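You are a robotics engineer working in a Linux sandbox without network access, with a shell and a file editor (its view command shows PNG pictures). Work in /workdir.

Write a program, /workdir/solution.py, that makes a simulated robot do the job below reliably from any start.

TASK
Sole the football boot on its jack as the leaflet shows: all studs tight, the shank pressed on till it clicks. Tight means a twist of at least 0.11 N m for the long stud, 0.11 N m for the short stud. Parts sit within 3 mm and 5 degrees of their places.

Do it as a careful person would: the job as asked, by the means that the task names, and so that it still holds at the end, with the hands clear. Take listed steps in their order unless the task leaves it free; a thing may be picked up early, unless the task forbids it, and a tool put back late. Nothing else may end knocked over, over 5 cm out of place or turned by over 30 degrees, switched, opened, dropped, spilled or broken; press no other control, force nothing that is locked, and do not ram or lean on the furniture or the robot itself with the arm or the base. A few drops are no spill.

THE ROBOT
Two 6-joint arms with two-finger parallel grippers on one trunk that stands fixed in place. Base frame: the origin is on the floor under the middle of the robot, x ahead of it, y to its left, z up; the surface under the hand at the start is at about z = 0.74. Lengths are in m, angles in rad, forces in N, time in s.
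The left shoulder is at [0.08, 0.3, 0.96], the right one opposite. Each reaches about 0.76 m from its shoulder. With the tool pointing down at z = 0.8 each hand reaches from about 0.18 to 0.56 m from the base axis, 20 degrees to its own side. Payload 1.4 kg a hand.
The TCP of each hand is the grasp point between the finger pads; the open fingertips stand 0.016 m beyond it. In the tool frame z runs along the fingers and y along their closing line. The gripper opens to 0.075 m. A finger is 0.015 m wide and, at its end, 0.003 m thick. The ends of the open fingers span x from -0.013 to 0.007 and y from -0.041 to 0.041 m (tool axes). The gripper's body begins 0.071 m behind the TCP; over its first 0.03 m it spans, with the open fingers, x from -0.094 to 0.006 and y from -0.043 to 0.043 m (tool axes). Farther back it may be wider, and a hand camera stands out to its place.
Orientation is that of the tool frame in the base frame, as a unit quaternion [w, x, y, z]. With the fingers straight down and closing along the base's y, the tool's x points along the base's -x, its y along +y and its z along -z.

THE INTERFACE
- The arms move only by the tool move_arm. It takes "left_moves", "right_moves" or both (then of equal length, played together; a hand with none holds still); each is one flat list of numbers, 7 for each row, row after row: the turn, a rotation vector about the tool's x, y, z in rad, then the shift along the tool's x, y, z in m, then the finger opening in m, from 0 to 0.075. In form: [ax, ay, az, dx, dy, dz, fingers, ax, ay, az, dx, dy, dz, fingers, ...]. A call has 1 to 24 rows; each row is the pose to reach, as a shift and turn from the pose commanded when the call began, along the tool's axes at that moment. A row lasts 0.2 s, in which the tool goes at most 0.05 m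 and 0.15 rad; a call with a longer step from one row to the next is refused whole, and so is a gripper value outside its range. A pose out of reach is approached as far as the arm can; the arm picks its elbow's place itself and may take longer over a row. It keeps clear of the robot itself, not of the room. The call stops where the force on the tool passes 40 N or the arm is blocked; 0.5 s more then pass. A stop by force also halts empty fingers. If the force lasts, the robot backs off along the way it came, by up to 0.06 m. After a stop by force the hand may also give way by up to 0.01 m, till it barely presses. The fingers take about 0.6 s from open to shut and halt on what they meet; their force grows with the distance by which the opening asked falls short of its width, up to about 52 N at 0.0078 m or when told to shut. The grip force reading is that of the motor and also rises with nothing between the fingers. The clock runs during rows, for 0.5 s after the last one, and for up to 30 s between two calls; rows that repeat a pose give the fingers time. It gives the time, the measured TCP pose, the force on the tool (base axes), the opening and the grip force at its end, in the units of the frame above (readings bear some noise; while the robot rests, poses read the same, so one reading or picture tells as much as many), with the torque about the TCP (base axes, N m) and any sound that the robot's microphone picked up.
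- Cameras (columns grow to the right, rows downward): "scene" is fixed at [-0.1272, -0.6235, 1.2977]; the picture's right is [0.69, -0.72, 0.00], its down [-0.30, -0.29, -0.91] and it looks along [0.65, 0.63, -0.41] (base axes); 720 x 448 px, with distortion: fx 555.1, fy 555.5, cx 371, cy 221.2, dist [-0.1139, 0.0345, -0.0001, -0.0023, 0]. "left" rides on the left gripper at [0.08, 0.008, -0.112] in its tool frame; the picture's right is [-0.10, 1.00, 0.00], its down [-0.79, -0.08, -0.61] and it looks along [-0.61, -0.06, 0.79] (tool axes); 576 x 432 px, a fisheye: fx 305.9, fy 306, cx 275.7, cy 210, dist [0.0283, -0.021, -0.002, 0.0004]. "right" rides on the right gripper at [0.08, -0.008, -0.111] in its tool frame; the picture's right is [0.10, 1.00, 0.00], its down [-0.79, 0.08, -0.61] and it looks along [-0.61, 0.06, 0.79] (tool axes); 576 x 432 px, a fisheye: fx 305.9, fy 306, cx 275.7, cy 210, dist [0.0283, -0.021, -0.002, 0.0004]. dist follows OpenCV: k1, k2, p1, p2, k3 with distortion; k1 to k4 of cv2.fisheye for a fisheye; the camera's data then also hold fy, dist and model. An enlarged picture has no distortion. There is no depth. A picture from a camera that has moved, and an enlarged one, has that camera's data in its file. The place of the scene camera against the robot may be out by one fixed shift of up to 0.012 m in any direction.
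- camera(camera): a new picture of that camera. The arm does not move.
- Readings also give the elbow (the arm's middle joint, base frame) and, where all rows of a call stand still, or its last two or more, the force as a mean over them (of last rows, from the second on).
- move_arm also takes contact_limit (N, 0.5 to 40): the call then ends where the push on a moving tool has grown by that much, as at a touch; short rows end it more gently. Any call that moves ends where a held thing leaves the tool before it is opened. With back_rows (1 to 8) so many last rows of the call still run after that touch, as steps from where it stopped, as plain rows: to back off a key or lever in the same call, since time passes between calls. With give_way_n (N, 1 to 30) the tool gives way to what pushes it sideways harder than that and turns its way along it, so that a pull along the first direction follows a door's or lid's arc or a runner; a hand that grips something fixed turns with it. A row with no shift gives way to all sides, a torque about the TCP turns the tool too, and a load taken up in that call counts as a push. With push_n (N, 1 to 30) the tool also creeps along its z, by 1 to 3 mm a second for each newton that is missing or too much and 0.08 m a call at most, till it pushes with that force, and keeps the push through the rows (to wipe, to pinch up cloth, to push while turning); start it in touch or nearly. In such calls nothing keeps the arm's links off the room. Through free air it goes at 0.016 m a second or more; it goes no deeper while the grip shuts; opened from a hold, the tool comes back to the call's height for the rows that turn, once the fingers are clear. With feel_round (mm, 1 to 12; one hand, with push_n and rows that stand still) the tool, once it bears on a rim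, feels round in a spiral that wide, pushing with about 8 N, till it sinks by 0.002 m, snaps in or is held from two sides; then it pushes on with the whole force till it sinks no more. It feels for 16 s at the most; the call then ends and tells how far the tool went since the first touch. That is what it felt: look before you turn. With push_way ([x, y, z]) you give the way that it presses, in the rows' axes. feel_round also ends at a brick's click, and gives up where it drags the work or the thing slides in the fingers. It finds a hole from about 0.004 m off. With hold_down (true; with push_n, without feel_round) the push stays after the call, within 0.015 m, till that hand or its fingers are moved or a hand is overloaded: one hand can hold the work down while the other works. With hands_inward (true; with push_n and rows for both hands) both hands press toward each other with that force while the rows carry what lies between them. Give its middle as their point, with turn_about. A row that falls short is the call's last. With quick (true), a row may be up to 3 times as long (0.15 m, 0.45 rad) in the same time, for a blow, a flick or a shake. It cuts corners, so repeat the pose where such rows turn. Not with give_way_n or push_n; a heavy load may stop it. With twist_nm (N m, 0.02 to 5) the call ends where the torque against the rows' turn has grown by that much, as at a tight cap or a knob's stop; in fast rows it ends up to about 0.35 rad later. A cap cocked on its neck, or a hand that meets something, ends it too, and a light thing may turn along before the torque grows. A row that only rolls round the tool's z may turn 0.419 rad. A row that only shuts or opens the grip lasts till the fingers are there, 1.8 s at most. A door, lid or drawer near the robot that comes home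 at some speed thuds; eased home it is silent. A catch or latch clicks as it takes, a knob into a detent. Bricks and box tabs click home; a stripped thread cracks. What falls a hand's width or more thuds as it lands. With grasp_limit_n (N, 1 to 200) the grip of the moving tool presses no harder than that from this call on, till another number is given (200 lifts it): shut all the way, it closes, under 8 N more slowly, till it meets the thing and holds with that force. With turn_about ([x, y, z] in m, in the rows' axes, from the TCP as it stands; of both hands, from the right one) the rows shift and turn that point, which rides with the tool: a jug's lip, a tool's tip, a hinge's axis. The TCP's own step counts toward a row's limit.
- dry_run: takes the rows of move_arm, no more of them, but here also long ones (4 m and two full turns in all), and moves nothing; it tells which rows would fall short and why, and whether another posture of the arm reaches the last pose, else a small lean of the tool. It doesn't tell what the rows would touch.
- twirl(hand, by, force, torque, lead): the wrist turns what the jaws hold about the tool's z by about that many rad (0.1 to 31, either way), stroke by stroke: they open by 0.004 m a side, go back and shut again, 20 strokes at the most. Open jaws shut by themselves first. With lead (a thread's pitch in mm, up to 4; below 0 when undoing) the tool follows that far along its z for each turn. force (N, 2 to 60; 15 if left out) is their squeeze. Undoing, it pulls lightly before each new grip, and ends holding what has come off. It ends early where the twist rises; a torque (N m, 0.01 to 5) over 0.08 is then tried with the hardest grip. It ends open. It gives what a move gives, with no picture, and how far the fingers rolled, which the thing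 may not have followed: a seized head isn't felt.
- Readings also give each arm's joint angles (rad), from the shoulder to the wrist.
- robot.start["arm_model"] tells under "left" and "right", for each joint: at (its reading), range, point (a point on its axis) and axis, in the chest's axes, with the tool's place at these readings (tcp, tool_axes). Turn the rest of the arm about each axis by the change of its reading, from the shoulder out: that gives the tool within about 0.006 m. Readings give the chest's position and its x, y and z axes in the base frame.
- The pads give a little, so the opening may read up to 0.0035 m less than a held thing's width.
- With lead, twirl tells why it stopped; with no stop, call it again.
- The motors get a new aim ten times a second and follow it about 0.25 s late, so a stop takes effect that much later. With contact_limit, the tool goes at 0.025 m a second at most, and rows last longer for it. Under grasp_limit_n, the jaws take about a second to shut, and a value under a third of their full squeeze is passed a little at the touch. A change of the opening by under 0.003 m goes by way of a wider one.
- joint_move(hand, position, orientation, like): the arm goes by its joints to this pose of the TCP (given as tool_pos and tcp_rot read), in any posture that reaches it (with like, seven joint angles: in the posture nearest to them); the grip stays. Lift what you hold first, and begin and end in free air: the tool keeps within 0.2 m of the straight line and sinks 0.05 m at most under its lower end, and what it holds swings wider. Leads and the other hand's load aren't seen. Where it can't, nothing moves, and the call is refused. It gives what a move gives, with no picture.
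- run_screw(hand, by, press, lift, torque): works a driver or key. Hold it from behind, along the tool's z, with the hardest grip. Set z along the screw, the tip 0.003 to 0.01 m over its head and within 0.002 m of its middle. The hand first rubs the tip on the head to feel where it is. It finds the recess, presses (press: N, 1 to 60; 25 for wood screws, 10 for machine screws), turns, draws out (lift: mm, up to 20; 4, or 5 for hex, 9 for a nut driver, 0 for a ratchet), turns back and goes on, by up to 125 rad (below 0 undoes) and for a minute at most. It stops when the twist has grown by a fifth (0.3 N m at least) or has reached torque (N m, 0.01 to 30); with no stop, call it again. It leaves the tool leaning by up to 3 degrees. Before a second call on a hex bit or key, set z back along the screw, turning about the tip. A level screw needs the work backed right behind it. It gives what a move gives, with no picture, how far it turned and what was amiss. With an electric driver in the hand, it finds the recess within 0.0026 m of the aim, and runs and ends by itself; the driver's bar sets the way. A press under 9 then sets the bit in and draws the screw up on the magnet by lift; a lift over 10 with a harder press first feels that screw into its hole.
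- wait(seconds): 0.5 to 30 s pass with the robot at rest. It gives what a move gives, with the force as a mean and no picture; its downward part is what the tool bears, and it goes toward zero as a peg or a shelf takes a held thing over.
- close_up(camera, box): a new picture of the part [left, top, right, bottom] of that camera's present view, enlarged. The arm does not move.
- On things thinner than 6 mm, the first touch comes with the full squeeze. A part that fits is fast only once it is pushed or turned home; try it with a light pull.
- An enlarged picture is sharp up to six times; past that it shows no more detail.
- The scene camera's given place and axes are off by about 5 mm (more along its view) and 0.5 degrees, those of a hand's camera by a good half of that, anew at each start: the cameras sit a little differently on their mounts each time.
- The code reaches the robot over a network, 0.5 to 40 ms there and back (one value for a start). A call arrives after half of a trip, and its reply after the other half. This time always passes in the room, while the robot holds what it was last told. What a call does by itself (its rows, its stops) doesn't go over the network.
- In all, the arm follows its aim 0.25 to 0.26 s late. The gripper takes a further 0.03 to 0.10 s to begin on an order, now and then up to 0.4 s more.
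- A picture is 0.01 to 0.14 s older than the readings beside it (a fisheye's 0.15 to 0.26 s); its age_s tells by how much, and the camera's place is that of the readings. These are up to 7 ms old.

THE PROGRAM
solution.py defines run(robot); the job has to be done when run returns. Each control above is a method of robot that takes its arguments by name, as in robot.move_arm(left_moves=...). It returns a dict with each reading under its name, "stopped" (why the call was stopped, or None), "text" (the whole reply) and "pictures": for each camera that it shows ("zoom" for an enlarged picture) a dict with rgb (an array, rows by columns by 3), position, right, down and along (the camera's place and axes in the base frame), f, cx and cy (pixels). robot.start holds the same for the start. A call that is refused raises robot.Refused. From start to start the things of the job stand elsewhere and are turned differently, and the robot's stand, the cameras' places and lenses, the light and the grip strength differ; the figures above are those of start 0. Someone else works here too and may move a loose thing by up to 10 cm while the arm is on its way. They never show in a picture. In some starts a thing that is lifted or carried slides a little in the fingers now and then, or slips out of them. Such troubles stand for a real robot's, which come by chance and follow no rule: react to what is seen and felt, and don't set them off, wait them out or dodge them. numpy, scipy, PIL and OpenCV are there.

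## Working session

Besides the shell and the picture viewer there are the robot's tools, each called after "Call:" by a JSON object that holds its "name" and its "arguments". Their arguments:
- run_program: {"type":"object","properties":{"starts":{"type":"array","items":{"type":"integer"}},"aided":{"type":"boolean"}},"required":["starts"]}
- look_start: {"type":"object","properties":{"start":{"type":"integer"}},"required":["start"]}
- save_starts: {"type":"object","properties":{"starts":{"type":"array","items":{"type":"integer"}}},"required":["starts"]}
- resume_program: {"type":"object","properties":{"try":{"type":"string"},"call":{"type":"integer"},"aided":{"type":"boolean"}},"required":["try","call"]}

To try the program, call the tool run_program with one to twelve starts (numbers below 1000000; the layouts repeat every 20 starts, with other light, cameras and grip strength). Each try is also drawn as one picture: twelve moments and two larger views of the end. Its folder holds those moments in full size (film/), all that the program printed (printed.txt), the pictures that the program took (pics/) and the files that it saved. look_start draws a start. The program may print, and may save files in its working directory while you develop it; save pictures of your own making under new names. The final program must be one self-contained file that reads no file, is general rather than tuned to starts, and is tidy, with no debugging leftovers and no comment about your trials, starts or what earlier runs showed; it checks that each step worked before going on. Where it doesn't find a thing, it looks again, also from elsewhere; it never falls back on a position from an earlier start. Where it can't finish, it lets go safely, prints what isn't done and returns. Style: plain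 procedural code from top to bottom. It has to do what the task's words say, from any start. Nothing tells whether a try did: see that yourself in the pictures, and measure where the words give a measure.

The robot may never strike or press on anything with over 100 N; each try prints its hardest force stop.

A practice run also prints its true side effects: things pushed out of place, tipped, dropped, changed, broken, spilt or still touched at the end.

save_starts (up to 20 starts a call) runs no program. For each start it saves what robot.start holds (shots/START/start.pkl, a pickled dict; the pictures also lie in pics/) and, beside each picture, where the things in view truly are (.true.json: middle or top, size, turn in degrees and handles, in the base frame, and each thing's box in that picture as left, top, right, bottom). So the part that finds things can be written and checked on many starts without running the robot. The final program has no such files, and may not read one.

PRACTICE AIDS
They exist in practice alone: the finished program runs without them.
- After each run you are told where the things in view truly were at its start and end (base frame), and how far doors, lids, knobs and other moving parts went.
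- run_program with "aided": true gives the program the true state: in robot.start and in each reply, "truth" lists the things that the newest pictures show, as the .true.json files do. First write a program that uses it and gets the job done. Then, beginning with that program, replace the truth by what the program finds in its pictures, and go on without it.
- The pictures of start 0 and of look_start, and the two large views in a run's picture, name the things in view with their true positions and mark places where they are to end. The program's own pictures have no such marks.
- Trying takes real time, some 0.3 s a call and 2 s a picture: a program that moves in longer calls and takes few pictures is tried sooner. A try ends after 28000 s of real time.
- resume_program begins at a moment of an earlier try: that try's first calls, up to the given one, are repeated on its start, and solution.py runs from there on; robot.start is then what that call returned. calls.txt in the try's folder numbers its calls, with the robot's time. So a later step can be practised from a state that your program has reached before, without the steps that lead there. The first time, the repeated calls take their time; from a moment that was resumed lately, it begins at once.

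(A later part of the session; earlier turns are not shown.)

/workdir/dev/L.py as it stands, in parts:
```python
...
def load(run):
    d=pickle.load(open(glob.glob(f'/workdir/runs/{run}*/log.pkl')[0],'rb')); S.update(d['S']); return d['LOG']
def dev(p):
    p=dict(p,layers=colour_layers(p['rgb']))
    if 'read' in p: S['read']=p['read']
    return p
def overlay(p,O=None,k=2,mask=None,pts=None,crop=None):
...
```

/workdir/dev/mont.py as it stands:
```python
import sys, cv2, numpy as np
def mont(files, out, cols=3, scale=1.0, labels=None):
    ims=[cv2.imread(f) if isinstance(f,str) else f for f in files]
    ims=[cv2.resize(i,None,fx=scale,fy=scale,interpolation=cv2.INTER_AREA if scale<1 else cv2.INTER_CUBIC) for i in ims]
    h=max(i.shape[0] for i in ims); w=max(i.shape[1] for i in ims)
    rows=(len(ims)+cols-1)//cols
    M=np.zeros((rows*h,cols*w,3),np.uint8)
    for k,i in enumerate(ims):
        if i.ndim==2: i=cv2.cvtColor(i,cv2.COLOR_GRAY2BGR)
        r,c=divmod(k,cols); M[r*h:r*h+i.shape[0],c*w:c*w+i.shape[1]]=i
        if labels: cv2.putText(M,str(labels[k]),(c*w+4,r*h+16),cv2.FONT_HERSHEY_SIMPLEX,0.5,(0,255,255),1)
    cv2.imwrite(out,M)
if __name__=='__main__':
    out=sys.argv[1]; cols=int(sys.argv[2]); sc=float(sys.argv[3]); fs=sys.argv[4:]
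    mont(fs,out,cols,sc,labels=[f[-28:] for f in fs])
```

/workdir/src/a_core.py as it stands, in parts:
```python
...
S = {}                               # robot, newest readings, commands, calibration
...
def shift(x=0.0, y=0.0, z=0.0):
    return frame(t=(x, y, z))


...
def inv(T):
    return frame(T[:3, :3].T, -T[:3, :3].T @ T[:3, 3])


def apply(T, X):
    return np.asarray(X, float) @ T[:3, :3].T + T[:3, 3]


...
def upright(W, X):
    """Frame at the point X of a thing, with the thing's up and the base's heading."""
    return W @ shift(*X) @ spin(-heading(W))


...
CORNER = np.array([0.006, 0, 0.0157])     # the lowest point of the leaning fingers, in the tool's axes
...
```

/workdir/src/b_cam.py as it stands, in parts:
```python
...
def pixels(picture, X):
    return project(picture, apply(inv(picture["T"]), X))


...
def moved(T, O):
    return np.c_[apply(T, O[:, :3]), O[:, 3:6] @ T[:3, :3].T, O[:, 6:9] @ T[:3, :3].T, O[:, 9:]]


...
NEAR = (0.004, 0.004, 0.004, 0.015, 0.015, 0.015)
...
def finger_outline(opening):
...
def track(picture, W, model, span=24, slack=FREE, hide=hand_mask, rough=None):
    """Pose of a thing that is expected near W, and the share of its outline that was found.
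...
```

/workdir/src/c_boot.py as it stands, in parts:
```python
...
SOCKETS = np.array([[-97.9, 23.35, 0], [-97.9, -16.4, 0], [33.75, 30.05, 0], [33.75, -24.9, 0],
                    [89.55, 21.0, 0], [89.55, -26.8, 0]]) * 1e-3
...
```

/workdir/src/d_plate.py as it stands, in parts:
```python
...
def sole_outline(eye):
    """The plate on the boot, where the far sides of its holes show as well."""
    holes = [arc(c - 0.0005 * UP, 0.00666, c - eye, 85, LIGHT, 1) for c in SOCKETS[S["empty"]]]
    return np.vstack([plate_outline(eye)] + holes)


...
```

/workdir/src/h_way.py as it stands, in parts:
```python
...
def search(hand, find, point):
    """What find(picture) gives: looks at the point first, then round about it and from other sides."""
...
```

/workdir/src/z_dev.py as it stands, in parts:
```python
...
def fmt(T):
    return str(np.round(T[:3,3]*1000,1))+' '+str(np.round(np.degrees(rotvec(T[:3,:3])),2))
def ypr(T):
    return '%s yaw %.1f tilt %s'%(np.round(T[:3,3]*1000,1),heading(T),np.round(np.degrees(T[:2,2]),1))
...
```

```bash
cd /workdir && grep -n "checkpoint" runs/034_start52/printed.txt; sed -n '/checkpoint donelongstuds/,$p' runs/034_start52/printed.txt | cut -c1-230 | head -70;  sed -n '/checkpoint donelongstuds/,$p' runs/034_start63/printed.txt | cut -c1-230 | head -70
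```

```text
3:== checkpoint seen call 19 t 16.1 real 40
13:== checkpoint plateheld call 38 t 42.7 real 84
28:== checkpoint donesoleplate call 56 t 67.1 real 133
47:== checkpoint in0 call 93 t 126.6 real 247
56:== checkpoint home0 call 132 t 242.0 real 493
68:== checkpoint in1 call 155 t 276.0 real 564
77:== checkpoint home1 call 194 t 391.1 real 765
78:== checkpoint donelongstuds call 194 t 391.1 real 765
93:== checkpoint in2 call 223 t 433.4 real 848
102:== checkpoint in2 call 241 t 460.0 real 914
112:== checkpoint in2 call 262 t 492.1 real 995
== checkpoint donelongstuds call 194 t 391.1 real 765
 locate holder_rim [ 367.6 -127.   768.2] yaw 80.0 tilt [-2.8  5.2] 0.66 1.0 0.0005229024211046646
 stock {1: 'silver', 2: 'silver', 3: 'silver', 5: 'silver'}
   miss [ -3.3  16.1 -40.9   4.1 -10.1   7.8]
   miss [-6.7 -1.2 -8.2  5.2 -8.8 -0.8]
   miss [ 0.4 -0.7 -9.8 -2.5  0.2 -1. ]
   miss [-0.9  2.2 -0.5  1.5 -3.7  1.9]
   miss [ 0.  -0.1 -1.4  2.  -0.9  3.3]
  on closing [-0.3 -0.5  1.1] [-0.1   0.13 -0.05] 0.0156
   miss [  6.6   0.8 -24.   -8.3  -1.7   9.2]
   miss [ -3.9  -4.2  -1.7   9.5  -5.8 -15. ]
   miss [ 0.2 -0.1 -0.7 -5.6 -4.5  3. ]
  bore left [-0.4 -0.3 -0. ] [ 0.  0. -0.] 0.94
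  spigot [0.1 0.2] [0.  0.2] [0.33 0.32]
  stud [ 2.  -0.3  3.6] yaw -2.6 tilt [-0.5 -0.4] place [ 0.2 -0.1  0.1] 0.0156
== checkpoint in2 call 223 t 433.4 real 848
  close share left 0.5822425828970332
  spigot [-6.2] [4.] [0.2]
   miss [-1.2 -1.8 -6.4 -8.3  1.8  3.9]
   miss [  0.8   3.7 -17.6  20.1  34.4  -2.3]
   miss [-1.8  0.  -1.5  1.8  0.3 -1.1]
  bore left [-0.4 -0.3 -0. ] [0. 0. 0.] 1.0
  spigot [0.  0.2] [0.  0.2] [0.31 0.31]
  stud [ 2.  -0.3  4. ] yaw -2.2 tilt [-0.8  0.2] place [ 0.2 -0.   0.1] 0.0156
== checkpoint in2 call 241 t 460.0 real 914
  spigot [-5.9] [4.] [0.2]
   miss [ -2.6   0.7   6.8  -7.2 -58.3  21.7]
   miss [  1.6  -3.9 -21.1   9.2  83.1 -13.2]
   miss [ 2.3  2.  -8.5 -7.6 14.  -4.5]
   miss [-2.2  0.  -2.4 11.   4.8 -2.9]
   miss [-0.5  0.8 -0.6 -4.4 -2.  -0.7]
  bore left [-0.5 -0.3 -0. ] [ 0.  0. -0.] 0.97
  spigot [ 0.  -0.1] [0.  0.2] [0.32 0.28]
  stud [ 1.7 -0.2  4.5] yaw -2.1 tilt [-0.5  0.3] place [-0.1  0.   0.1] 0.0156
== checkpoint in2 call 262 t 492.1 real 995
  spigot [-5.7] [4.] [0.2]
Not done: short studs, shank (a stud does not take its thread).
l t=498.9 err [ 173.7 -177.2  107.9] lag [  -66  -954  1950 -1211   610   924] F [-2.3, -1.4, -5.3] T [0.0, -0.17, 0.01] w 0.0156 57.8 stops so far: 1, the hardest at 40 N stopped in row 6 (left hand): the force on the tool passed
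l t=500.7 err [ 194.  -187.2  145.5] lag [ -39 -829 1712 -805  644  739] F [-3.3, -0.2, -5.8] T [-0.07, -0.16, 0.09] w 0.0159 58.5 stops so far: 2, the hardest at 48 N stopped in row 7 (left hand): the force on the tool passed its
l t=502.4 err [ 192.7 -189.1  147.6] lag [ -46 -737 1519 -603  578  654] F [-3.7, 0.3, -5.3] T [-0.12, -0.27, 0.03] w 0.0155 58.0 stops so far: 3, the hardest at 48 N stopped in row 6 (left hand): the force on the tool passed its 
l t=503.8 err [-0.1 -0.2  9.9] lag [  1   8  30 -41   7   8] F [3.0, -2.0, 1.2] T [0.0, 0.12, 0.0] w 0.0155 58.1 stops so far: 3, the hardest at 48 N
l t=505.1 err [-0.3 -1.2 18.3] lag [  2  22  33 -44  15   3] F [4.1, -0.4, 2.0] T [0.02, 0.21, 0.01] w 0.0154 58.0 stops so far: 3, the hardest at 48 N
l t=506.3 err [ 0.1 -0.5  9.9] lag [  4  11  18 -22  16   4] F [-1.7, 0.9, -2.3] T [-0.09, -0.08, 0.05] w 0.0154 57.9 stops so far: 3, the hardest at 48 N
l t=507.4 err [-3.2  1.2  6.6] lag [  4  12  18 -43  16   3] F [0.3, 0.0, 0.5] T [-0.03, 0.0, 0.01] w 0.0354 0.0 stops so far: 3, the hardest at 48 N
l t=511.2 err [0.5 1.  7.3] lag [  2 -13  44 -44   3  22] F [0.4, -0.5, 0.8] T [0.01, -0.03, -0.01] w 0.0354 0.1 stops so far: 3, the hardest at 48 N
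r t=513.4 err [2.2 1.4 1.1] lag [-4 -9 12 -5  4  2] F [0.5, 0.5, 0.7] T [0.0, 0.01, 0.01] w 0.0751 0.0 stops so far: 3, the hardest at 48 N
real time 1032
== checkpoint donelongstuds call 192 t 409.1 real 790
 locate holder_rim [ 424.1 -157.8  755.8] yaw 90.6 tilt [-0.9 -1.7] 0.82 1.0 0.0005242832797816204
 stock {1: 'silver', 2: 'silver', 3: 'silver', 5: 'silver'}
   miss [  6.6  -1.4 -37.2  -4.1 -30.5  23.9]
   miss [ -5.3  -2.4 -20.2  11.4  15.4  -3.4]
   miss [ -0.8  -1.  -11.6   2.3  -0.6   5.8]
   miss [ 0.5 -0.2  0.3 -6.   0.1 -3.1]
  on closing [0.4 0.1 0.2] [ 0.05 -0.24  0.09] 0.0156
   miss [  5.5   4.8 -17.3   7.3 -29.8   9.3]
   miss [ -1.3  -4.5   5.2  -4.8 -12.7  -7.7]
   miss [-0.   0.4 -0.1 -4.2  0.6  3.4]
  bore left [-0.2  0.5 -0. ] [0. 0. 0.] 1.0
  spigot [0.  0.2] [0.  0.2] [0.42 0.32]
  stud [ 2.7 -0.3  3.7] yaw -1.5 tilt [-1.4  0.3] place [ 0.2 -0.   0.1] 0.0158
== checkpoint in2 call 219 t 447.0 real 868
  spigot [-0.2] [0.] [0.42]
   end 20 [ 1.4 -1.  -3.2  3.2 15.4 11.6]
   end -72 [ 4.1  1.3 -8.9 -6.8 -1.7  0.6]
   end 20 [-0.5 -0.5 -0.8  1.   1.5 -5.4]
   end 20 [-0.4 -0.  -0.6  1.4  6.6  1.9]
   end 20 [ 0.3 -0.1 -0.2  2.6 -7.8 -1.8]
   end 20 [-0.2  1.3  0.1  1.2  6.4 -1. ]
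l t=577.2 err [ 0.8 -7.2  6.9] lag [ -15   54  -89  105  -35 -110] F [6.3, -2.1, 1.4] T [0.01, 0.07, -0.04] w 0.0099 0.2 stopped in row 16 (left hand): the held thing left the tool; the commanded pose is now the measured one
   end 20 [-3.3 -1.2 -2.3 -8.4 25.9 -5.2]
   end -72 [  0.1  -0.2  -2.4  -8.7  24.6 -13.2]
   end 20 [ 0.4 -1.8  0.7 -5.7 -1.6 -4. ]
   end 20 [-1.4  1.1 -1.   2.2  1.2 -3.6]
l t=593.7 err [ 8.3 -2.8  5.9] lag [ -4  -2   7  35 -21  -1] F [-2.8, 1.4, -1.7] T [0.0, -0.06, 0.01] w 0.0104 0.2 stopped in row 5 (left hand): the held thing left the tool; the commanded pose is now the measured one
   end 20 [ 0.9 -0.5  1.7  5.9 -5.3  8.4]
   end 20 [ 0.1  1.3 -0.1  0.5 -6.   1.7]
l t=606.2 err [ 0.2 -4.1  3.3] lag [ -52  114 -214  232 -233 -328] F [6.0, -2.5, 1.1] T [0.11, -0.02, -0.29] w 0.0159 29.7 stopped in row 9 (left hand): the held thing left the tool; the commanded pose is now the measured one
   end 20 [  2.1   1.1  -6.8   2.8   6.3 -26.7]
   end -72 [  0.9   0.8  -6.    8.3  -4.  -16.8]
   end 20 [-0.   0.6 -0.3  3.3 -4.7 -1.9]
   end 20 [-1.1 -0.6 -0.1 -2.4 -0.6  3.4]
   end 20 [-0.7  0.4 -0.6 -1.6  3.2 -2.3]
l t=630.7 err [ 3.8 -7.5 13.2] lag [ -17   78 -117  142  -52 -142] F [7.6, -2.0, 2.1] T [-0.01, 0.05, -0.03] w 0.0109 0.8 stopped in row 9 (left hand): the held thing left the tool; the commanded pose is now the measured one
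   end 20 [  1.4  -1.8   2.6 -14.7   1.6  16.5]
   end 20 [ 0.  -1.2  1.8 -5.5 -4.   1.8]
l t=642.5 err [-1.3 -6.   7.2] lag [ -27   85 -142  140  -84 -151] F [6.6, -1.1, 1.8] T [0.05, 0.04, -0.23] w 0.0161 31.7 stopped in row 9 (left hand): the held thing left the tool; the commanded pose is now the measured one
   end 20 [-2.2  1.9 -0.9 18.4 16.2 -2.8]
l t=648.7 err [ 9.5 -4.5  8.6] lag [ -6   0   8  42 -28 -18] F [3.8, -2.2, 0.8] T [0.02, 0.04, -0.07] w 0.0089 0.1 stopped in row 5 (left hand): the held thing left the tool; the commanded pose is now the measured one
   end 20 [  2.6   1.    2.3   2.  -21.4  14.3]
   end -72 [-1.1  1.6  2.7 -4.   0.4 22.6]
   end 20 [ 0.1 -0.1  1.4 -6.  -4.8  4.2]
   end 20 [ 0.3 -0.2  0.5  0.7 -0.2 -1.6]
l t=667.5 err [-0.8 -5.6  5.9] lag [ -80   92 -161  183 -354 -457] F [6.7, -1.7, 3.6] T [0.11, 0.12, -0.27] w 0.0165 30.6 stopped in row 9 (left hand): the held thing left the tool; the commanded pose is now the measured one
   end 20 [ -2.4   2.7  -4.3  11.5  24.6 -22.1]
   end -72 [ -0.2  -0.   -0.9   9.    8.8 -19.2]
   end 20 [ 0.6 -0.4 -0.9  3.9 -0.3 -3.2]
   end 20 [-1.3 -0.2  0.2 -5.   0.8 -3.8]
l t=685.6 err [ 5.6 -8.9  9.7] lag [ -94   93 -169  226 -418 -512] F [7.3, -2.0, 1.7] T [0.05, 0.13, -0.02] w 0.0124 4.7 stopped in row 8 (left hand): the held thing left the tool; the commanded pose is now the measured one
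 twists [0.08, 0.06, 0.06, 0.03, 0.04, 0.1, 0.08, 0.06, 0.06, 0.08, 0.07, 0.09, 0.07, 0.06, 0.02, 0.11, 0.1, 0.1, 0.09, 0.1, 0.04, 0.09, 0.13, 0.23, 0.21, 0.31, 0.14, 0.15, 0.17, 0.06] turned 2438 range 20 -72 strokes 42
Not done: short studs, shank (a stud does not get tight).
real time 1306
```

```bash
cd /workdir/dev && cat > ls.py <<'EOF'
from L import *
LOG=load(sys.argv[1])
a,b=(float(sys.argv[2]),float(sys.argv[3])) if len(sys.argv)>3 else (0,1e9)
for i,p in enumerate(LOG):
    c=p['camera']; r=p['read']
    if a<=r['time_s']<=b: print(i,c,'zoom' if p.get('model')!='fisheye' else 'fish','t=%.1f'%r['time_s'],'w',r['left_gripper_width'],r['right_gripper_width'],np.round(p['tool'][:3,3]*1000) if 'tool' in p else '',p.get('by',[])[:3])
EOF
python ls.py 034_start66 85 106; python ls.py 034_start52 430 500; python ls.py 034_start63 560 700
```

```text
27 left fish t=85.0 w 0.0157 0.075 [560. 185. 942.] ['look', 'see_sole', 'see_socket']
28 left fish t=87.9 w 0.0157 0.075 [556. 183. 940.] ['look', 'see_sole', 'see_socket']
29 left zoom t=87.9 w 0.0157 0.075 [556. 183. 940.] ['zoom', 'close_look', 'see_bore']
30 left zoom t=92.9 w 0.0157 0.075 [558. 182. 930.] ['zoom', 'close_look', 'set_in']
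31 right zoom t=92.9 w 0.0157 0.075 [ 526.   63. 1003.] ['zoom', 'close_look', 'set_in']
32 left zoom t=100.4 w 0.0158 0.075 [558. 187. 928.] ['zoom', 'close_look', 'start_stud']
82 left zoom t=436.6 w 0.0156 0.0751 [569.  44. 953.] ['zoom', 'close_look', 'start_stud']
83 left fish t=436.6 w 0.0156 0.0751 [569.  44. 953.] ['look', 'see_sole', 'close_look']
84 right fish t=445.6 w 0.0156 0.0751 [ 537.  -70. 1007.] ['look', 'see_sole', 'set_in']
85 left fish t=445.6 w 0.0156 0.0751 [558.  42. 967.] ['look', 'see_sole', 'see_socket']
86 left fish t=448.7 w 0.0156 0.0751 [558.  38. 978.] ['look', 'see_sole', 'see_socket']
87 left fish t=451.4 w 0.0156 0.0751 [559.  43. 960.] ['look', 'see_sole', 'see_socket']
88 left zoom t=451.4 w 0.0156 0.0751 [559.  43. 960.] ['zoom', 'close_look', 'see_bore']
89 left zoom t=456.3 w 0.0156 0.0751 [559.  42. 951.] ['zoom', 'close_look', 'set_in']
90 right zoom t=456.3 w 0.0156 0.0751 [ 538.  -70. 1007.] ['zoom', 'close_look', 'set_in']
91 left zoom t=463.2 w 0.0156 0.0751 [567.  47. 950.] ['zoom', 'close_look', 'start_stud']
92 right fish t=472.0 w 0.0156 0.0751 [ 537.  -71. 1006.] ['look', 'see_sole', 'set_in']
93 left fish t=472.0 w 0.0156 0.0751 [554.  43. 957.] ['look', 'see_sole', 'see_socket']
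94 left fish t=475.1 w 0.0156 0.0751 [556.  46. 983.] ['look', 'see_sole', 'see_socket']
95 left fish t=477.7 w 0.0156 0.0751 [556.  41. 968.] ['look', 'see_sole', 'see_socket']
96 left fish t=480.6 w 0.0156 0.0751 [560.  43. 961.] ['look', 'see_sole', 'see_socket']
97 left fish t=483.4 w 0.0156 0.0751 [558.  42. 960.] ['look', 'see_sole', 'see_socket']
98 left zoom t=483.4 w 0.0156 0.0751 [558.  42. 960.] ['zoom', 'close_look', 'see_bore']
99 left zoom t=488.4 w 0.0156 0.0751 [558.  43. 951.] ['zoom', 'close_look', 'set_in']
100 right zoom t=488.4 w 0.0156 0.0751 [ 537.  -70. 1007.] ['zoom', 'close_look', 'set_in']
101 left zoom t=495.2 w 0.0156 0.0751 [568.  47. 949.] ['zoom', 'close_look', 'start_stud']
86 left fish t=580.2 w 0.0377 0.0752 [563.  49. 933.] ['look', 'see_sole', 'see_socket']
87 left fish t=583.0 w 0.0377 0.0752 [567.  56. 929.] ['look', 'see_sole', 'see_socket']
88 left fish t=585.8 w 0.0377 0.0752 [560.  50. 930.] ['look', 'see_sole', 'see_socket']
89 left fish t=591.6 w 0.0378 0.0752 [562.  47. 932.] ['look', 'see_sole', 'see_socket']
90 left fish t=597.9 w 0.0382 0.0752 [559.  48. 929.] ['look', 'see_sole', 'see_socket']
91 left fish t=603.8 w 0.0378 0.0752 [560.  47. 931.] ['look', 'see_sole', 'see_socket']
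92 left fish t=610.4 w 0.0379 0.0752 [560.  47. 938.] ['look', 'see_sole', 'see_socket']
93 left fish t=613.2 w 0.0379 0.0752 [568.  55. 932.] ['look', 'see_sole', 'see_socket']
94 left fish t=616.0 w 0.0379 0.0752 [563.  48. 931.] ['look', 'see_sole', 'see_socket']
95 left fish t=621.8 w 0.0377 0.0752 [562.  48. 931.] ['look', 'see_sole', 'see_socket']
96 left fish t=628.1 w 0.0377 0.0752 [561.  48. 931.] ['look', 'see_sole', 'see_socket']
97 left fish t=633.6 w 0.0378 0.0752 [560.  50. 928.] ['look', 'see_sole', 'see_socket']
98 left fish t=639.9 w 0.0381 0.0752 [560.  49. 929.] ['look', 'see_sole', 'see_socket']
99 left fish t=646.5 w 0.038 0.0752 [564.  46. 932.] ['look', 'see_sole', 'see_socket']
100 left fish t=653.6 w 0.0382 0.0752 [559.  47. 928.] ['look', 'see_sole', 'see_socket']
101 left fish t=656.5 w 0.0382 0.0752 [569.  54. 924.] ['look', 'see_sole', 'see_socket']
102 left fish t=659.4 w 0.0382 0.0752 [561.  48. 929.] ['look', 'see_sole', 'see_socket']
103 left fish t=665.2 w 0.0378 0.0752 [560.  48. 930.] ['look', 'see_sole', 'see_socket']
104 left fish t=671.4 w 0.0382 0.0752 [565.  46. 935.] ['look', 'see_sole', 'see_socket']
105 left fish t=674.2 w 0.0382 0.0752 [570.  56. 927.] ['look', 'see_sole', 'see_socket']
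106 left fish t=677.0 w 0.0382 0.0752 [562.  49. 932.] ['look', 'see_sole', 'see_socket']
107 left fish t=683.4 w 0.0378 0.0752 [563.  48. 931.] ['look', 'see_sole', 'see_socket']
```

```bash
cd /workdir/dev && python - <<'EOF'
from L import *
ims=[]
for run,idx in (('034_start66',(30,32)),('034_start52',(82,91,101))):
    L=load(run)
    for i in idx:
        p=dev(L[i]); h=p['camera']; k=0 if '66' in run else 2
        S['boot']=p['boot']; S['empty']=p['empty']
        W0=p['boot'][h]
        W,share=track(p,W0,sole_outline,8,NEAR)
        O=moved(W,sole_outline(apply(inv(W),p['T'][:3,3])))
        print(run,i,share,fmt(inv(W0)@W),p['rgb'].shape)
        im=overlay(p,O,k=1)
        ims.append(cv2.resize(im,(560,560)))
mont(ims,'/workdir/dev/m1.png',3,1.0)
EOF
```

```text
034_start66 30 0.8581081081081081 [ 0.1  0.8 -0.4] [-0.27 -0.04  0.02] (576, 576, 3)
034_start66 32 0.7758620689655172 [-0.9 -5.7 -1.6] [-1.99  0.37 -1.18] (576, 576, 3)
034_start52 82 0.5822425828970332 [13.4  0.3 -6.4] [ 3.33 -1.71  3.11] (576, 576, 3)
034_start52 91 0.7797619047619048 [-0.8  6.5 -2.3] [ 2.06 -0.11 -0.12] (576, 576, 3)
034_start52 101 0.7676470588235293 [-0.3  7.  -3.4] [ 1.83 -0.17 -0.34] (576, 576, 3)
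```

View /workdir/dev/m1.png

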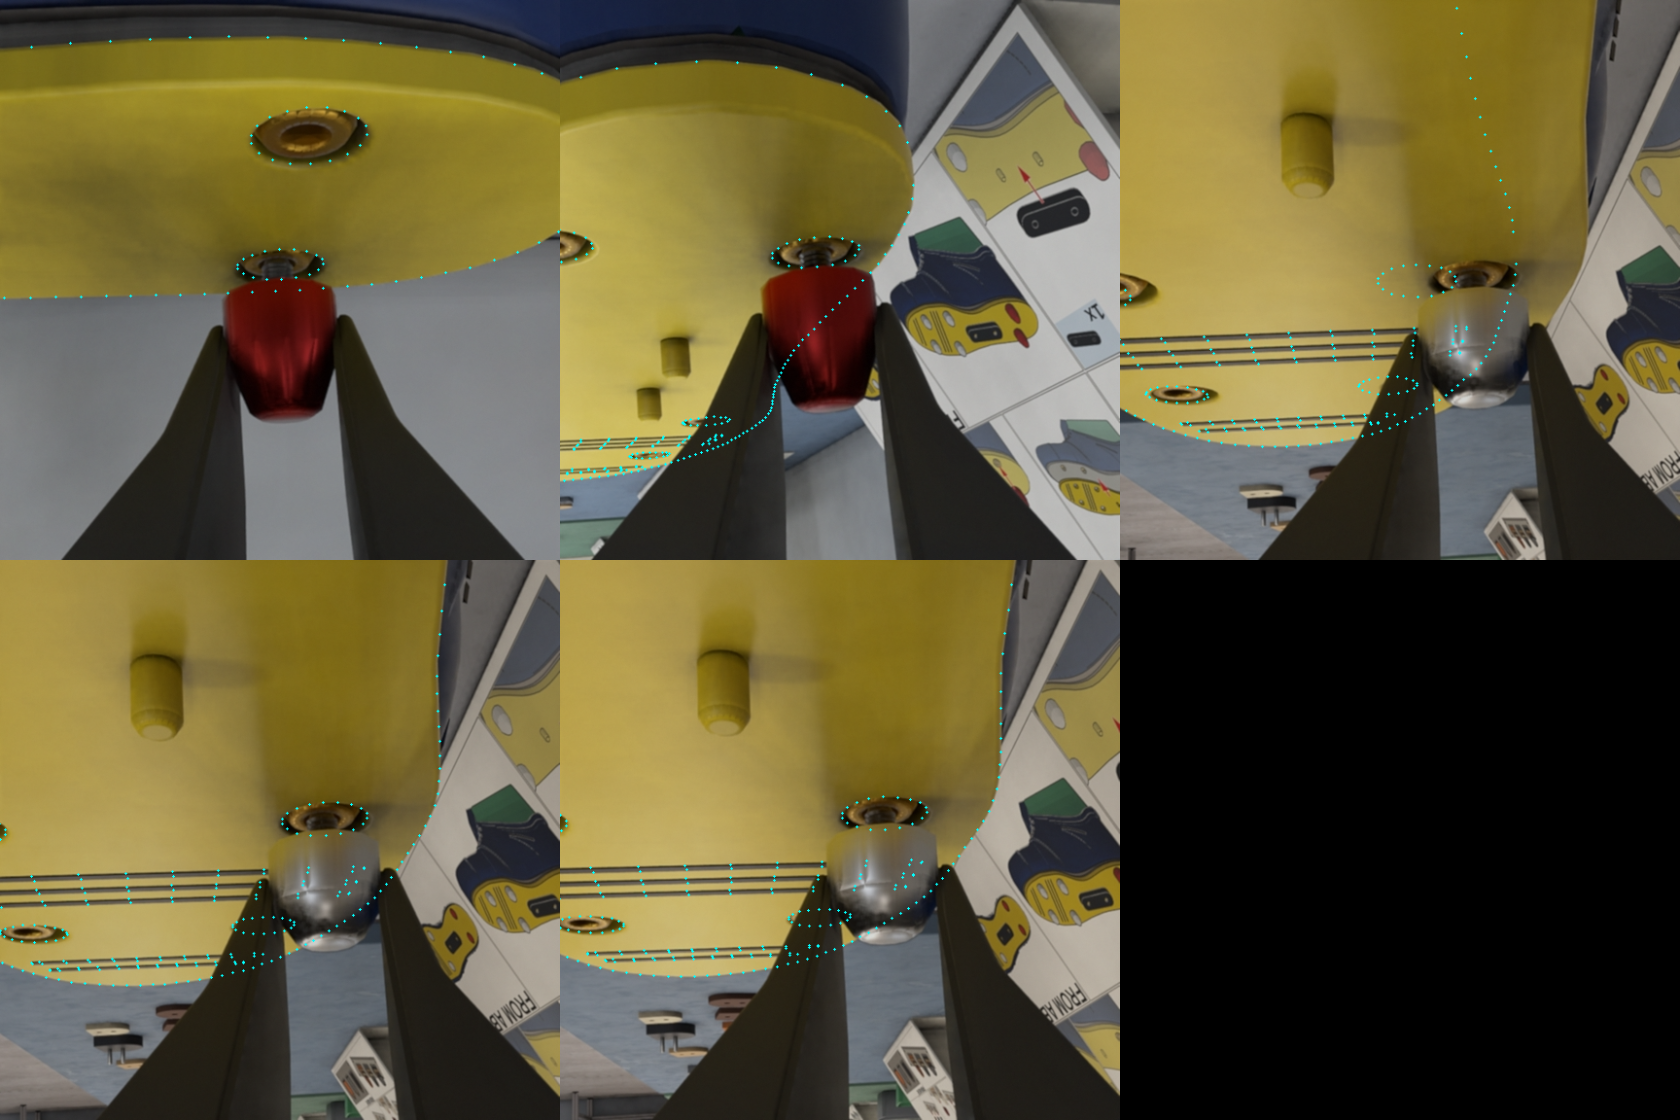

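```bash
cd /workdir/dev && python - <<'EOF'
from L import *
ims=[]
L=load('034_start63')
for i in (84,85,88,89,91,96):
    p=dev(L[i]); h=p['camera']
    S['boot']=p['boot']; S['empty']=p['empty']
    W0=p['boot'][h]
    W,share=track(p,W0,sole_outline,rough=plate_rim)
    O=moved(W,sole_outline(apply(inv(W),p['T'][:3,3])))
    K=upright(W,SOCKETS[2])
    print(i,round(share,2),ypr(inv(K)@p['tool']@shift(*CORNER)))
    F=moved(p['tool'],finger_outline(p['width']))
    im=overlay(p,np.vstack([O,F]),k=4,crop=(pixels(p,K[:3,3]),(75,60)))
    ims.append(im)
mont(ims,'/workdir/dev/m1.png',3,1.0)
EOF
head -5 ../runs/034_start63/printed.txt; grep twists ../runs/034*/printed.txt | cut -c1-300; sed -n 255,300p ../runs/034_start63/calls.txt | cut -c1-200
```

```text
84 0.98 [0.1 0.1 3. ] yaw -160.4 tilt [34.3 12.3]
85 0.97 [ 0.8 -1.3  2.8] yaw -160.2 tilt [35.  12.3]
88 0.97 [0.1 1.9 2. ] yaw -160.5 tilt [34.6 12.7]
89 1.0 [ 1.9 -1.1  3.8] yaw -160.1 tilt [34.7 12.4]
91 0.98 [ 0.3 -1.3  3. ] yaw -160.6 tilt [34.5 12.2]
96 0.99 [ 1.2 -0.4  3.5] yaw -160.3 tilt [34.8 12.5]
fingers left [ 0.6 -2.5  6. ] 0.85
fingers left [ 0.4 -2.4  6.3] 0.9833333333333333
fingers right [-0.4  0.3  2.8] 0.8833333333333333
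== checkpoint seen call 15 t 11.9 real 31
 locate plate_outline [416.7 369.2 761.5] yaw -31.3 tilt [ 1.7 -2.4] 0.45 1.0 0.000870823082576247
../runs/034_start48/printed.txt: twists [0.09, 0.02, 0.02, 0.02, 0.07, 0.04, 0.09, 0.04, 0.07, 0.05, 0.06, 0.07, 0.01, 0.07, 0.08, 0.05, 0.05, 0.07, 0.23, 0.3] turned 2145 range 42 -68 strokes 20
../runs/034_start48/printed.txt: twists [0.03, 0.07, 0.08, 0.04, 0.03, 0.02, 0.1, 0.02, 0.08, 0.04, 0.09, 0.04, 0.07, 0.0, 0.04, 0.03, 0.05, 0.05, 0.11, 0.3, 0.52] turned 2255 range 41 -69 strokes 21
../runs/034_start48/printed.txt: twists [0.06, 0.05, 0.01, 0.09, 0.08, 0.04, 0.02, 0.02, 0.04, 0.08, 0.08, 0.07, 0.05, 0.03, 0.11, 0.07, 0.05, 0.09, 0.08, 0.06, 0.05, 0.05, 0.25, 0.33] turned 2162 range 20 -72 strokes 24
../runs/034_start48/printed.txt: twists [0.1, 0.06, 0.11, 0.11, 0.05, 0.07, 0.07, -0.01, 0.08, 0.09, 0.06, 0.09, 0.05, 0.08, 0.08, 0.07, 0.04, 0.02, 0.07, 0.09, 0.09, 0.17, 0.38, 0.27] turned 2303 range 87 -11 strokes 25
../runs/034_start48/printed.txt: twists [0.11, 0.1, 0.06, 0.09, 0.07, 0.04, 0.08, 0.06, 0.05, 0.11, 0.07, 0.09, 0.09, 0.08, 0.06, 0.04, 0.09, 0.08, 0.07, 0.09, 0.07, 0.06, 0.06, 0.06, 0.43, 0.41] turned 2193 range 74 -12 strokes 27
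../runs/034_start48/printed.txt: twists [0.1, 0.09, 0.07, 0.05, 0.01, 0.09, 0.05, 0.06, 0.09, 0.06, 0.05, 0.07, 0.1, 0.1, 0.07, 0.09, 0.1, 0.07, 0.14, 0.39, 0.24] turned 2255 range 89 -21 strokes 21
../runs/034_start52/printed.txt: twists [0.08, 0.05, 0.05, 0.03, 0.04, 0.06, 0.04, 0.04, 0.05, 0.07, 0.1, 0.04, 0.13, 0.06, 0.08, 0.09, 0.05, 0.08, 0.1, 0.31, 0.32] turned 2255 range 41 -69 strokes 21
../runs/034_start52/printed.txt: twists [0.09, 0.1, 0.08, 0.09, 0.06, 0.03, 0.09, 0.05, 0.05, 0.06, 0.08, 0.06, 0.04, 0.03, 0.05, 0.1, 0.08, 0.04, 0.1, 0.28, 0.32] turned 2255 range 40 -70 strokes 21
../runs/034_start63/printed.txt: twists [0.07, 0.06, 0.09, 0.08, 0.08, 0.07, 0.07, 0.08, 0.05, 0.06, 0.01, 0.05, 0.09, 0.07, 0.08, 0.08, 0.04, 0.03, 0.13, 0.26, 0.26] turned 2255 range 42 -68 strokes 21
../runs/034_start63/printed.txt: twists [0.05, 0.06, 0.04, 0.1, 0.08, 0.08, 0.09, 0.08, 0.13, 0.1, 0.03, 0.11, 0.09, 0.1, 0.06, 0.09, 0.07, 0.04, 0.09, 0.13, 0.26, 0.26] turned 2310 range 41 -69 strokes 24
../runs/034_start63/printed.txt: twists [0.08, 0.06, 0.06, 0.03, 0.04, 0.1, 0.08, 0.06, 0.06, 0.08, 0.07, 0.09, 0.07, 0.06, 0.02, 0.11, 0.1, 0.1, 0.09, 0.1, 0.04, 0.09, 0.13, 0.23, 0.21, 0.31, 0.14, 0.15, 0.17, 0.06] turned 2438 range 20 -72 strokes 42
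255 557.4 s move_arm
256 561.9 s move_arm
257 566.9 s move_arm
258 572.0 s move_arm
259 577.2 s move_arm
260 580.2 s move_arm
261 580.2 s camera
262 583.0 s move_arm
263 583.0 s camera
264 585.8 s move_arm
265 585.8 s camera
266 587.4 s move_arm
267 591.6 s move_arm
268 591.6 s camera
269 593.7 s move_arm
270 597.9 s move_arm
271 597.9 s camera
272 599.7 s move_arm
273 603.8 s move_arm
274 603.9 s camera
275 606.2 s move_arm
276 610.4 s move_arm
277 610.4 s camera
278 613.2 s move_arm
279 613.2 s camera
280 616.0 s move_arm
281 616.0 s camera
282 617.6 s move_arm
283 621.8 s move_arm
284 621.8 s camera
285 623.9 s move_arm
286 628.1 s move_arm
287 628.1 s camera
288 630.7 s move_arm
289 633.6 s move_arm
290 633.7 s camera
291 635.8 s move_arm
292 639.9 s move_arm
293 639.9 s camera
294 642.5 s move_arm
295 646.5 s move_arm
296 646.5 s camera
297 648.7 s move_arm
298 653.6 s move_arm
299 653.7 s camera
300 656.5 s move_arm
```

View /workdir/dev/m1.png

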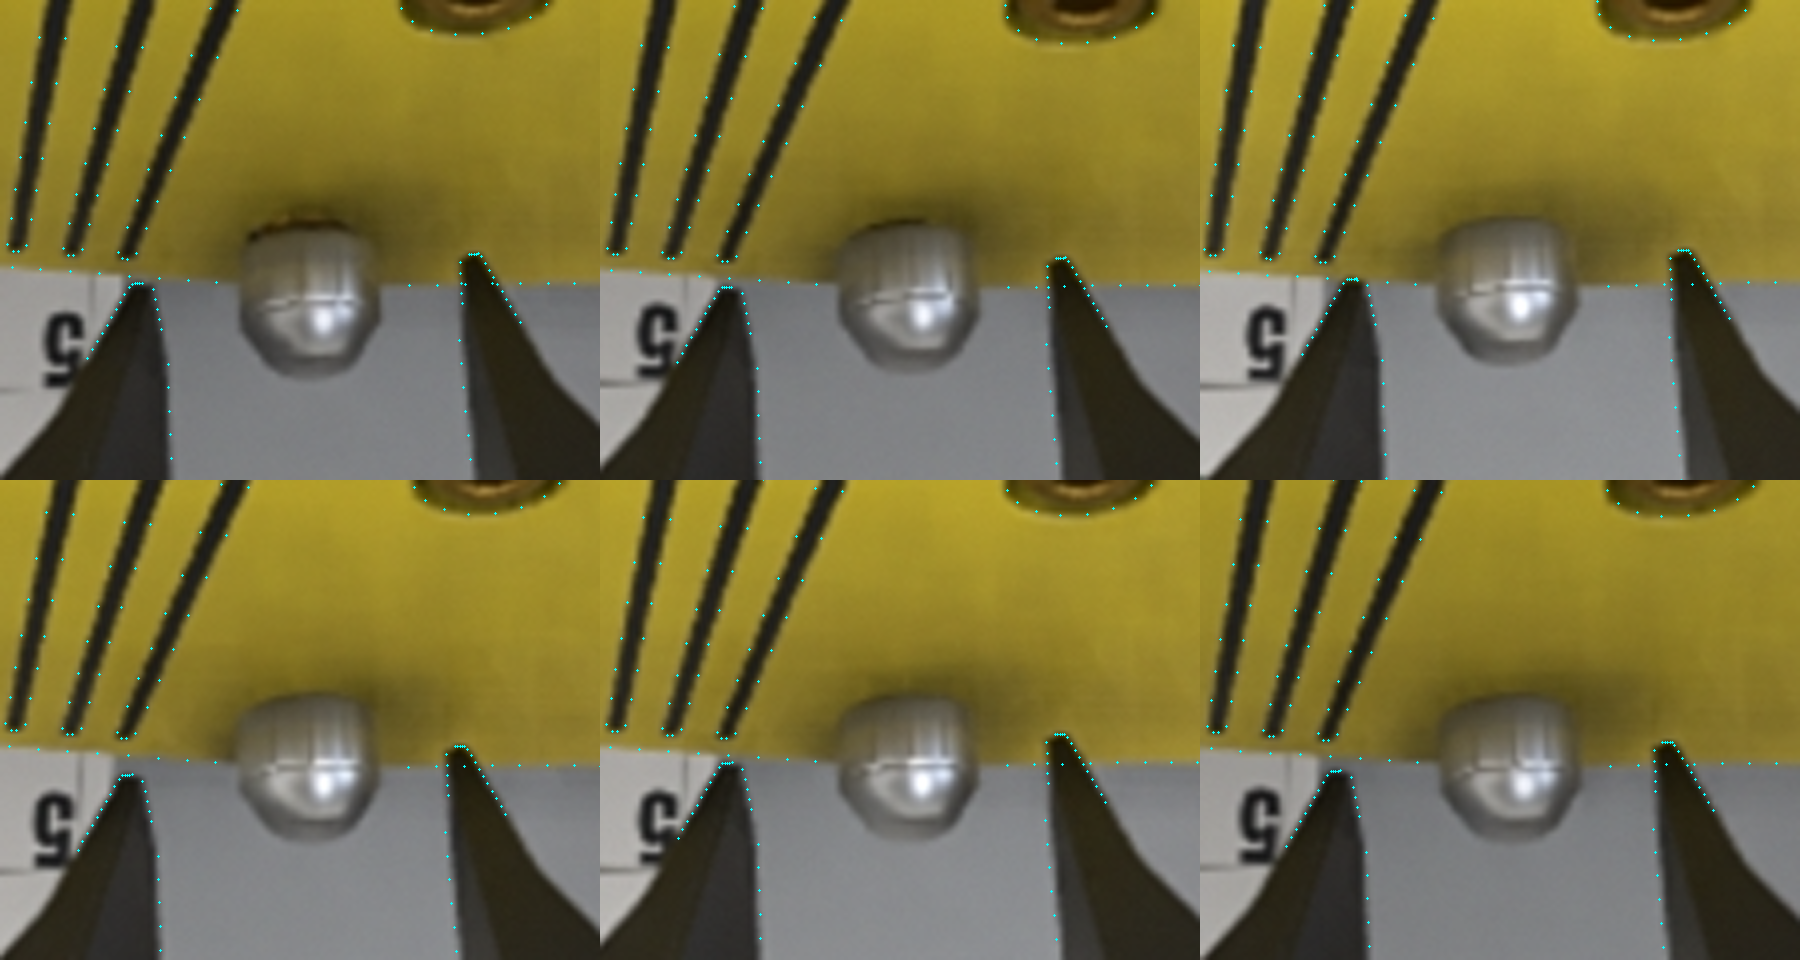

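```bash
cd /workdir && for f in runs/02[6-9]*/printed.txt runs/03[0-4]*/printed.txt; do grep twists $f | python -c "
import sys,re
for l in sys.stdin:
    m=re.search(r'\[(.*?)\] turned (\d+)(.*)',l)
    if m:
        t=eval('['+m[1]+']'); print('$f'[5:-12], t[-4:], m[2], m[3])
"; done; diff old/src_d/j_stud.py src/j_stud.py | head -80; diff old/src_d/b_cam.py src/b_cam.py | head -120
```

```text
026_start2 [0.05, 0.08, 0.52, 0.32] 2365 
026_start4 [0.06, 0.04, 0.32, 0.51] 2450 
027_start2 [0.05, 0.05, 0.19, 0.67] 2200  range 41 -69
027_start2 [0.05, 0.17, 0.58, 0.57] 2310  range 41 -69
027_start2 [0.09, 0.07, 0.33, 0.43] 2254  range 23 -75
027_start2 [0.11, 0.06, 0.22, 0.42] 2236  range 81 -5
027_start2 [0.04, 0.05, 0.28, 0.42] 2220  range 67 -7
027_start2 [0.06, 0.11, 0.31, 0.41] 2310  range 88 -22
027_start3 [0.08, 0.18, 0.43, 0.35] 2310  range 42 -68
027_start3 [0.03, 0.13, 0.42, 0.51] 2310  range 41 -69
027_start3 [0.06, 0.07, 0.26, 0.46] 2208  range 20 -72
027_start3 [0.09, 0.06, 0.63, 0.27] 2240  range 78 -2
027_start3 [0.11, 0.05, 0.34, 0.32] 2220  range 68 -6
027_start3 [0.08, 0.14, 0.42, 0.52] 2310  range 88 -22
027_start4 [0.05, 0.13, 0.34, 0.52] 2310  range 41 -69
027_start4 [0.06, 0.14, 0.61, 0.51] 2310  range 40 -70
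027_start4 [0.1, 0.09, 0.23, 0.37] 2288  range 26 -78
027_start4 [0.09, 0.08, 0.37, 0.36] 2236  range 81 -5
027_start4 [0.1, 0.05, 0.3, 0.26] 2220  range 67 -7
027_start4 [0.12, 0.2, 0.36, 0.3] 2420  range 88 -22
033_start41 [0.07, -0.03, 0.54, 0.54] 2255  range 42 -68 strokes 21
033_start41 [0.1, 0.15, 0.58, 0.56] 2255  range 42 -68 strokes 21
033_start41 [0.03, 0.07, 0.39, 0.7] 2193  range 18 -68 strokes 27
033_start41 [0.06, 0.03, 0.67, 0.54] 2200  range 78 -2 strokes 28
033_start41 [0.08, 0.1, 0.42, 0.45] 2257  range 68 -6 strokes 31
033_start41 [0.05, 0.11, 0.54, 0.52] 2255  range 89 -21 strokes 21
033_start45 [0.08, 0.14, 0.26, 0.26] 2255  range 41 -69 strokes 21
033_start45 [0.13, 0.09, 0.23, 0.29] 2255  range 40 -70 strokes 21
033_start45 [0.34, 0.17, 0.27, 0.25] 2340  range 25 -79 strokes 30
033_start45 [0.05, 0.08, 0.4, 0.28] 2200  range 78 -2 strokes 29
033_start45 [0.07, 0.07, 0.25, 0.36] 2200  range 71 -9 strokes 28
033_start45 [0.12, 0.05, 0.37, 0.42] 2310  range 88 -22 strokes 24
033_start48 [0.05, 0.09, 0.33, 0.36] 2255  range 42 -68 strokes 21
033_start48 [0.01, 0.11, 0.38, 0.45] 2255  range 41 -69 strokes 21
033_start48 [0.06, 0.1, 0.24, 0.49] 2162  range 20 -72 strokes 24
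033_start48 [0.06, 0.07, 0.25, 0.22] 2205  range 87 -11 strokes 26
034_start48 [0.05, 0.07, 0.23, 0.3] 2145  range 42 -68 strokes 20
034_start48 [0.05, 0.11, 0.3, 0.52] 2255  range 41 -69 strokes 21
034_start48 [0.05, 0.05, 0.25, 0.33] 2162  range 20 -72 strokes 24
034_start48 [0.09, 0.17, 0.38, 0.27] 2303  range 87 -11 strokes 25
034_start48 [0.06, 0.06, 0.43, 0.41] 2193  range 74 -12 strokes 27
034_start48 [0.07, 0.14, 0.39, 0.24] 2255  range 89 -21 strokes 21
034_start52 [0.08, 0.1, 0.31, 0.32] 2255  range 41 -69 strokes 21
034_start52 [0.04, 0.1, 0.28, 0.32] 2255  range 40 -70 strokes 21
034_start63 [0.03, 0.13, 0.26, 0.26] 2255  range 42 -68 strokes 21
034_start63 [0.09, 0.13, 0.26, 0.26] 2310  range 41 -69 strokes 24
034_start63 [0.14, 0.15, 0.17, 0.06] 2438  range 20 -72 strokes 42
5c5
< STUD_WIDTHS = (0.0135, 0.0185)
---
> STUD_WIDTHS = (0.015, 0.0185)
13c13,14
<     for attempt in range(2):
---
>     aim = S["aim"][hand]
>     for attempt in range(4):
16,17c17,18
<         if share < 0.65:
<             print("  sole share", hand, share)  # DEV
---
>         if share < 0.75: print("  sole share", hand, share)  # DEV
>         if share < 0.62:
21c22,25
<             return W
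---
>             if attempt:
>                 go(hand, aim, step=0.01, rest=3)
>             return
>         lift(hand, 0.012 * attempt, rest=3)
53c57
<     print(" stock", [(c, np.round(X[:2], 3).tolist()) for c, X in S["stock"]])  # DEV
---
>     print(" stock", S["stock"])  # DEV
57c61
<     """Place, heading and lean for the easiest grip on a stud of this colour, or None if none is in reach."""
---
>     """Place on the holder, heading and lean for the easiest grip on a stud of this colour, or None if none is in reach."""
59,60c63,65
<     for (kind, X), lean, turn in product(S["stock"], (40, 45), (0, -15, 15, -30, 30)):
<         if kind == colour:
---
>     for i, lean, turn in product(S["stock"], (40, 45), (0, -15, 15, -30, 30)):
>         if S["stock"][i] == colour:
>             X = apply(S["holder"], PLACES[i])
63c68
<             best = max(best, (score, (X, yaw, lean)), key=lambda b: b[0])
---
>             best = max(best, (score, (i, yaw, lean)), key=lambda b: b[0])
74,76c79,80
<         X, yaw, lean = choice
<         place = apply(inv(S["holder"]), X)
<         grip = inv(S["holder"]) @ upright(S["holder"], place) @ stud_grip(yaw, lean)
---
>         i, yaw, lean = choice
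>         grip = inv(S["holder"]) @ upright(S["holder"], PLACES[i]) @ stud_grip(yaw, lean)
79,80c83,84
<             S["stock"] = [stud for stud in S["stock"] if stud[1] is not X]
<             return centred(G @ shift(*place))
---
>             del S["stock"][i]
>             return centred(G @ shift(*PLACES[i]))
125c129,130
<     travel(watcher, viewing(socket(watcher, k)[:3, 3], 75 if watcher == "right" else -50, 18, 0.28), OPEN)
---
>     views = [viewing(socket(watcher, k)[:3, 3], 75 if watcher == "right" else -50, 18, d) for d in (0.28, 0.3, 0.32, 0.35)]
>     travel(watcher, max(views, key=lambda T: min(room(watcher, T), 0.35)), OPEN)
213c218
<         done = done and STUD_WIDTHS[0] < width(hand) < STUD_WIDTHS[1]
---
>         done = done and 0.0135 < width(hand) < STUD_WIDTHS[1]
14,16d13
<         if lens.get("model") == "radial":
<             k, r2 = lens["dist"], np.minimum((x * x).sum(-1, keepdims=True), 4)
<             x = x * np.polyval([k[4], k[1], k[0], 1], r2)
40,50c37,41
< def develop(picture, camera):
<     """Adds the camera's pose and the colour layers that edges are sought in."""
<     r, g, b = cv2.split(picture["rgb"].astype(np.float32))
<     layers = [0.3 * r + 0.59 * g + 0.11 * b, np.minimum(r, g) - b, r - b, r - np.maximum(g, b)]
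<     picture = dict(picture, camera=camera, T=stated_pose(picture),
<                    layers=[cv2.GaussianBlur(a, (0, 0), 0.7) for a in layers])
<     if camera in S["eye"]:
<         picture["tool"] = picture["T"] @ inv(S["mount"][camera])
<         picture["T"] = picture["tool"] @ S["eye"][camera]
<         picture["width"] = width(camera)
<     return picture
---
> def colour_layers(rgb):
>     """The layers that edges are sought in."""
>     r, g, b = cv2.split(rgb.astype(np.float32))
>     layers = [0.3 * r + 0.59 * g + 0.11 * b, np.maximum(np.minimum(r, g) - b, 0), 150 * (r - b) / (r + 12), r - np.maximum(g, b)]
>     return [cv2.GaussianBlur(layer, (0, 0), 0.7) for layer in layers]
53,55c44,47
< def look(camera):
<     picture = develop(S["robot"].camera(camera=camera)["pictures"][camera], camera)
<     keep(picture)  # DEV
---
> def develop(picture, hand):
>     """Adds the poses of the tool and its camera, the finger opening and the colour layers."""
>     picture = dict(picture, tool=tool(hand), T=tool(hand) @ S["eye"][hand], width=width(hand), layers=colour_layers(picture["rgb"]))
>     keep(dict(picture, camera=hand))  # DEV
58a51,54
> def look(hand):
>     return develop(S["robot"].camera(camera=hand)["pictures"][hand], hand)
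> 
> 
64c60
<     u, v = np.clip(project(lens, X), half, np.array(lens["size"]) - half)
---
>     u, v = np.clip(project(lens, X), half, np.array(lens["rgb"].shape[1::-1]) - half)
66,68c62
<     picture = develop(S["robot"].close_up(camera=hand, box=box)["pictures"]["zoom"], hand)
<     keep(picture)  # DEV
<     return picture
---
>     return develop(S["robot"].close_up(camera=hand, box=box)["pictures"]["zoom"], hand)
295,302c289,294
<     if "tool" in picture:
<         for side in (-1, 1):
<             for part in FINGER:
<                 X = (np.array(part) + [0, picture["width"] / 2, 0]) * [1, side, 1]
<                 paint(mask, picture, apply(picture["tool"], X), 3)
<         body = [(x, y, z) for x, z in ((-0.09, -0.058), (0.0, -0.062), (0.012, -0.085), (0.0, -0.13))
<                 for y in np.linspace(-0.055, 0.055, 5)]
<         paint(mask, picture, apply(picture["tool"], body), 3)
---
>     for side, part in product((-1, 1), FINGER):
>         X = (np.array(part) + [0, picture["width"] / 2, 0]) * [1, side, 1]
>         paint(mask, picture, apply(picture["tool"], X), 3)
>     body = [(x, y, z) for x, z in ((-0.09, -0.058), (0.0, -0.062), (0.012, -0.085), (0.0, -0.13))
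>             for y in np.linspace(-0.055, 0.055, 5)]
>     paint(mask, picture, apply(picture["tool"], body), 3)
312,316c304,311
<     W, rough_share, _ = fit([picture], slide(picture, W, rough, span, hide), rough, (9, 6, 4, 3, 2), slack, hide)
<     W, share, _ = fit([picture], W, model, (3, 2, 2), slack, hide)
<     share = max(share, rough_share)
<     if VERB[0] > 1: print("  track", picture["camera"], model.__name__, ypr(W), round(share, 2))  # DEV
<     return W, share
---
>     slid, fits = slide(picture, W, rough, span, hide), []
>     for start, reaches in ((slid, (9, 6, 4, 3, 2)), (slid, (24, 16, 10, 6, 4, 3, 2)), (W, (36, 24, 16, 10, 6, 4, 3, 2))):
>         X, rough_share, _ = fit([picture], start, rough, reaches, slack, hide)
>         X, share, _ = fit([picture], X, model, (3, 2, 2), slack, hide)
>         fits.append((X, (share + rough_share) / 2))
>         if fits[-1][1] > 0.88:
>             break
>     return max(fits, key=lambda f: f[1])
366a362
>     S["eye"][hand] = inv(tool(hand)) @ stated_pose(S["robot"].camera(camera=hand)["pictures"][hand])
370,373c366
<         picture = look(hand)
<         S["lens"][hand]["size"] = picture["rgb"].shape[1::-1]
<         S["mount"][hand] = S["eye"][hand] = inv(tool(hand)) @ stated_pose(picture)
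<         offset, share = see_fingers(develop(picture, hand))
---
>         offset, share = see_fingers(look(hand))
380c373
<     S["eye"][hand] = shift(*-best[1]) @ S["mount"][hand]
---
>     S["eye"][hand] = shift(*-best[1]) @ S["eye"][hand]
```

```bash
cd /workdir/dev && python ls.py 034_start63 447 582; sed -n 240,262p ../runs/034_start63/calls.txt; cat e20.py; grep -l twist_nm *.py ../old/*/*.py
```

```text
79 left zoom t=450.0 w 0.0157 0.0752 [566.  53. 930.] ['zoom', 'close_look', 'start_stud']
80 left fish t=456.1 w 0.0379 0.0752 [559.  49. 934.] ['look', 'see_sole', 'see_socket']
81 left fish t=458.9 w 0.0379 0.0752 [563.  54. 936.] ['look', 'see_sole', 'see_socket']
82 left fish t=461.7 w 0.0379 0.0752 [561.  48. 932.] ['look', 'see_sole', 'see_socket']
83 left fish t=490.6 w 0.038 0.0752 [561.  48. 931.] ['look', 'see_sole', 'see_socket']
84 left fish t=520.7 w 0.0383 0.0752 [560.  48. 931.] ['look', 'see_sole', 'see_socket']
85 left fish t=550.4 w 0.038 0.0752 [561.  47. 931.] ['look', 'see_sole', 'see_socket']
86 left fish t=580.2 w 0.0377 0.0752 [563.  49. 933.] ['look', 'see_sole', 'see_socket']
240 502.6 s move_arm
241 507.1 s move_arm
242 512.4 s move_arm
243 517.4 s move_arm
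244 520.7 s move_arm
245 520.8 s camera
246 523.2 s move_arm
247 527.7 s move_arm
248 532.0 s move_arm
249 537.1 s move_arm
250 542.1 s move_arm
251 546.6 s move_arm
252 550.4 s move_arm
253 550.4 s camera
254 552.8 s move_arm
255 557.4 s move_arm
256 561.9 s move_arm
257 566.9 s move_arm
258 572.0 s move_arm
259 577.2 s move_arm
260 580.2 s move_arm
261 580.2 s camera
262 583.0 s move_arm
STEPS=[0,1,3]
def fit_long_studs():
    park("left"); survey_holder("right")
e17.py
```

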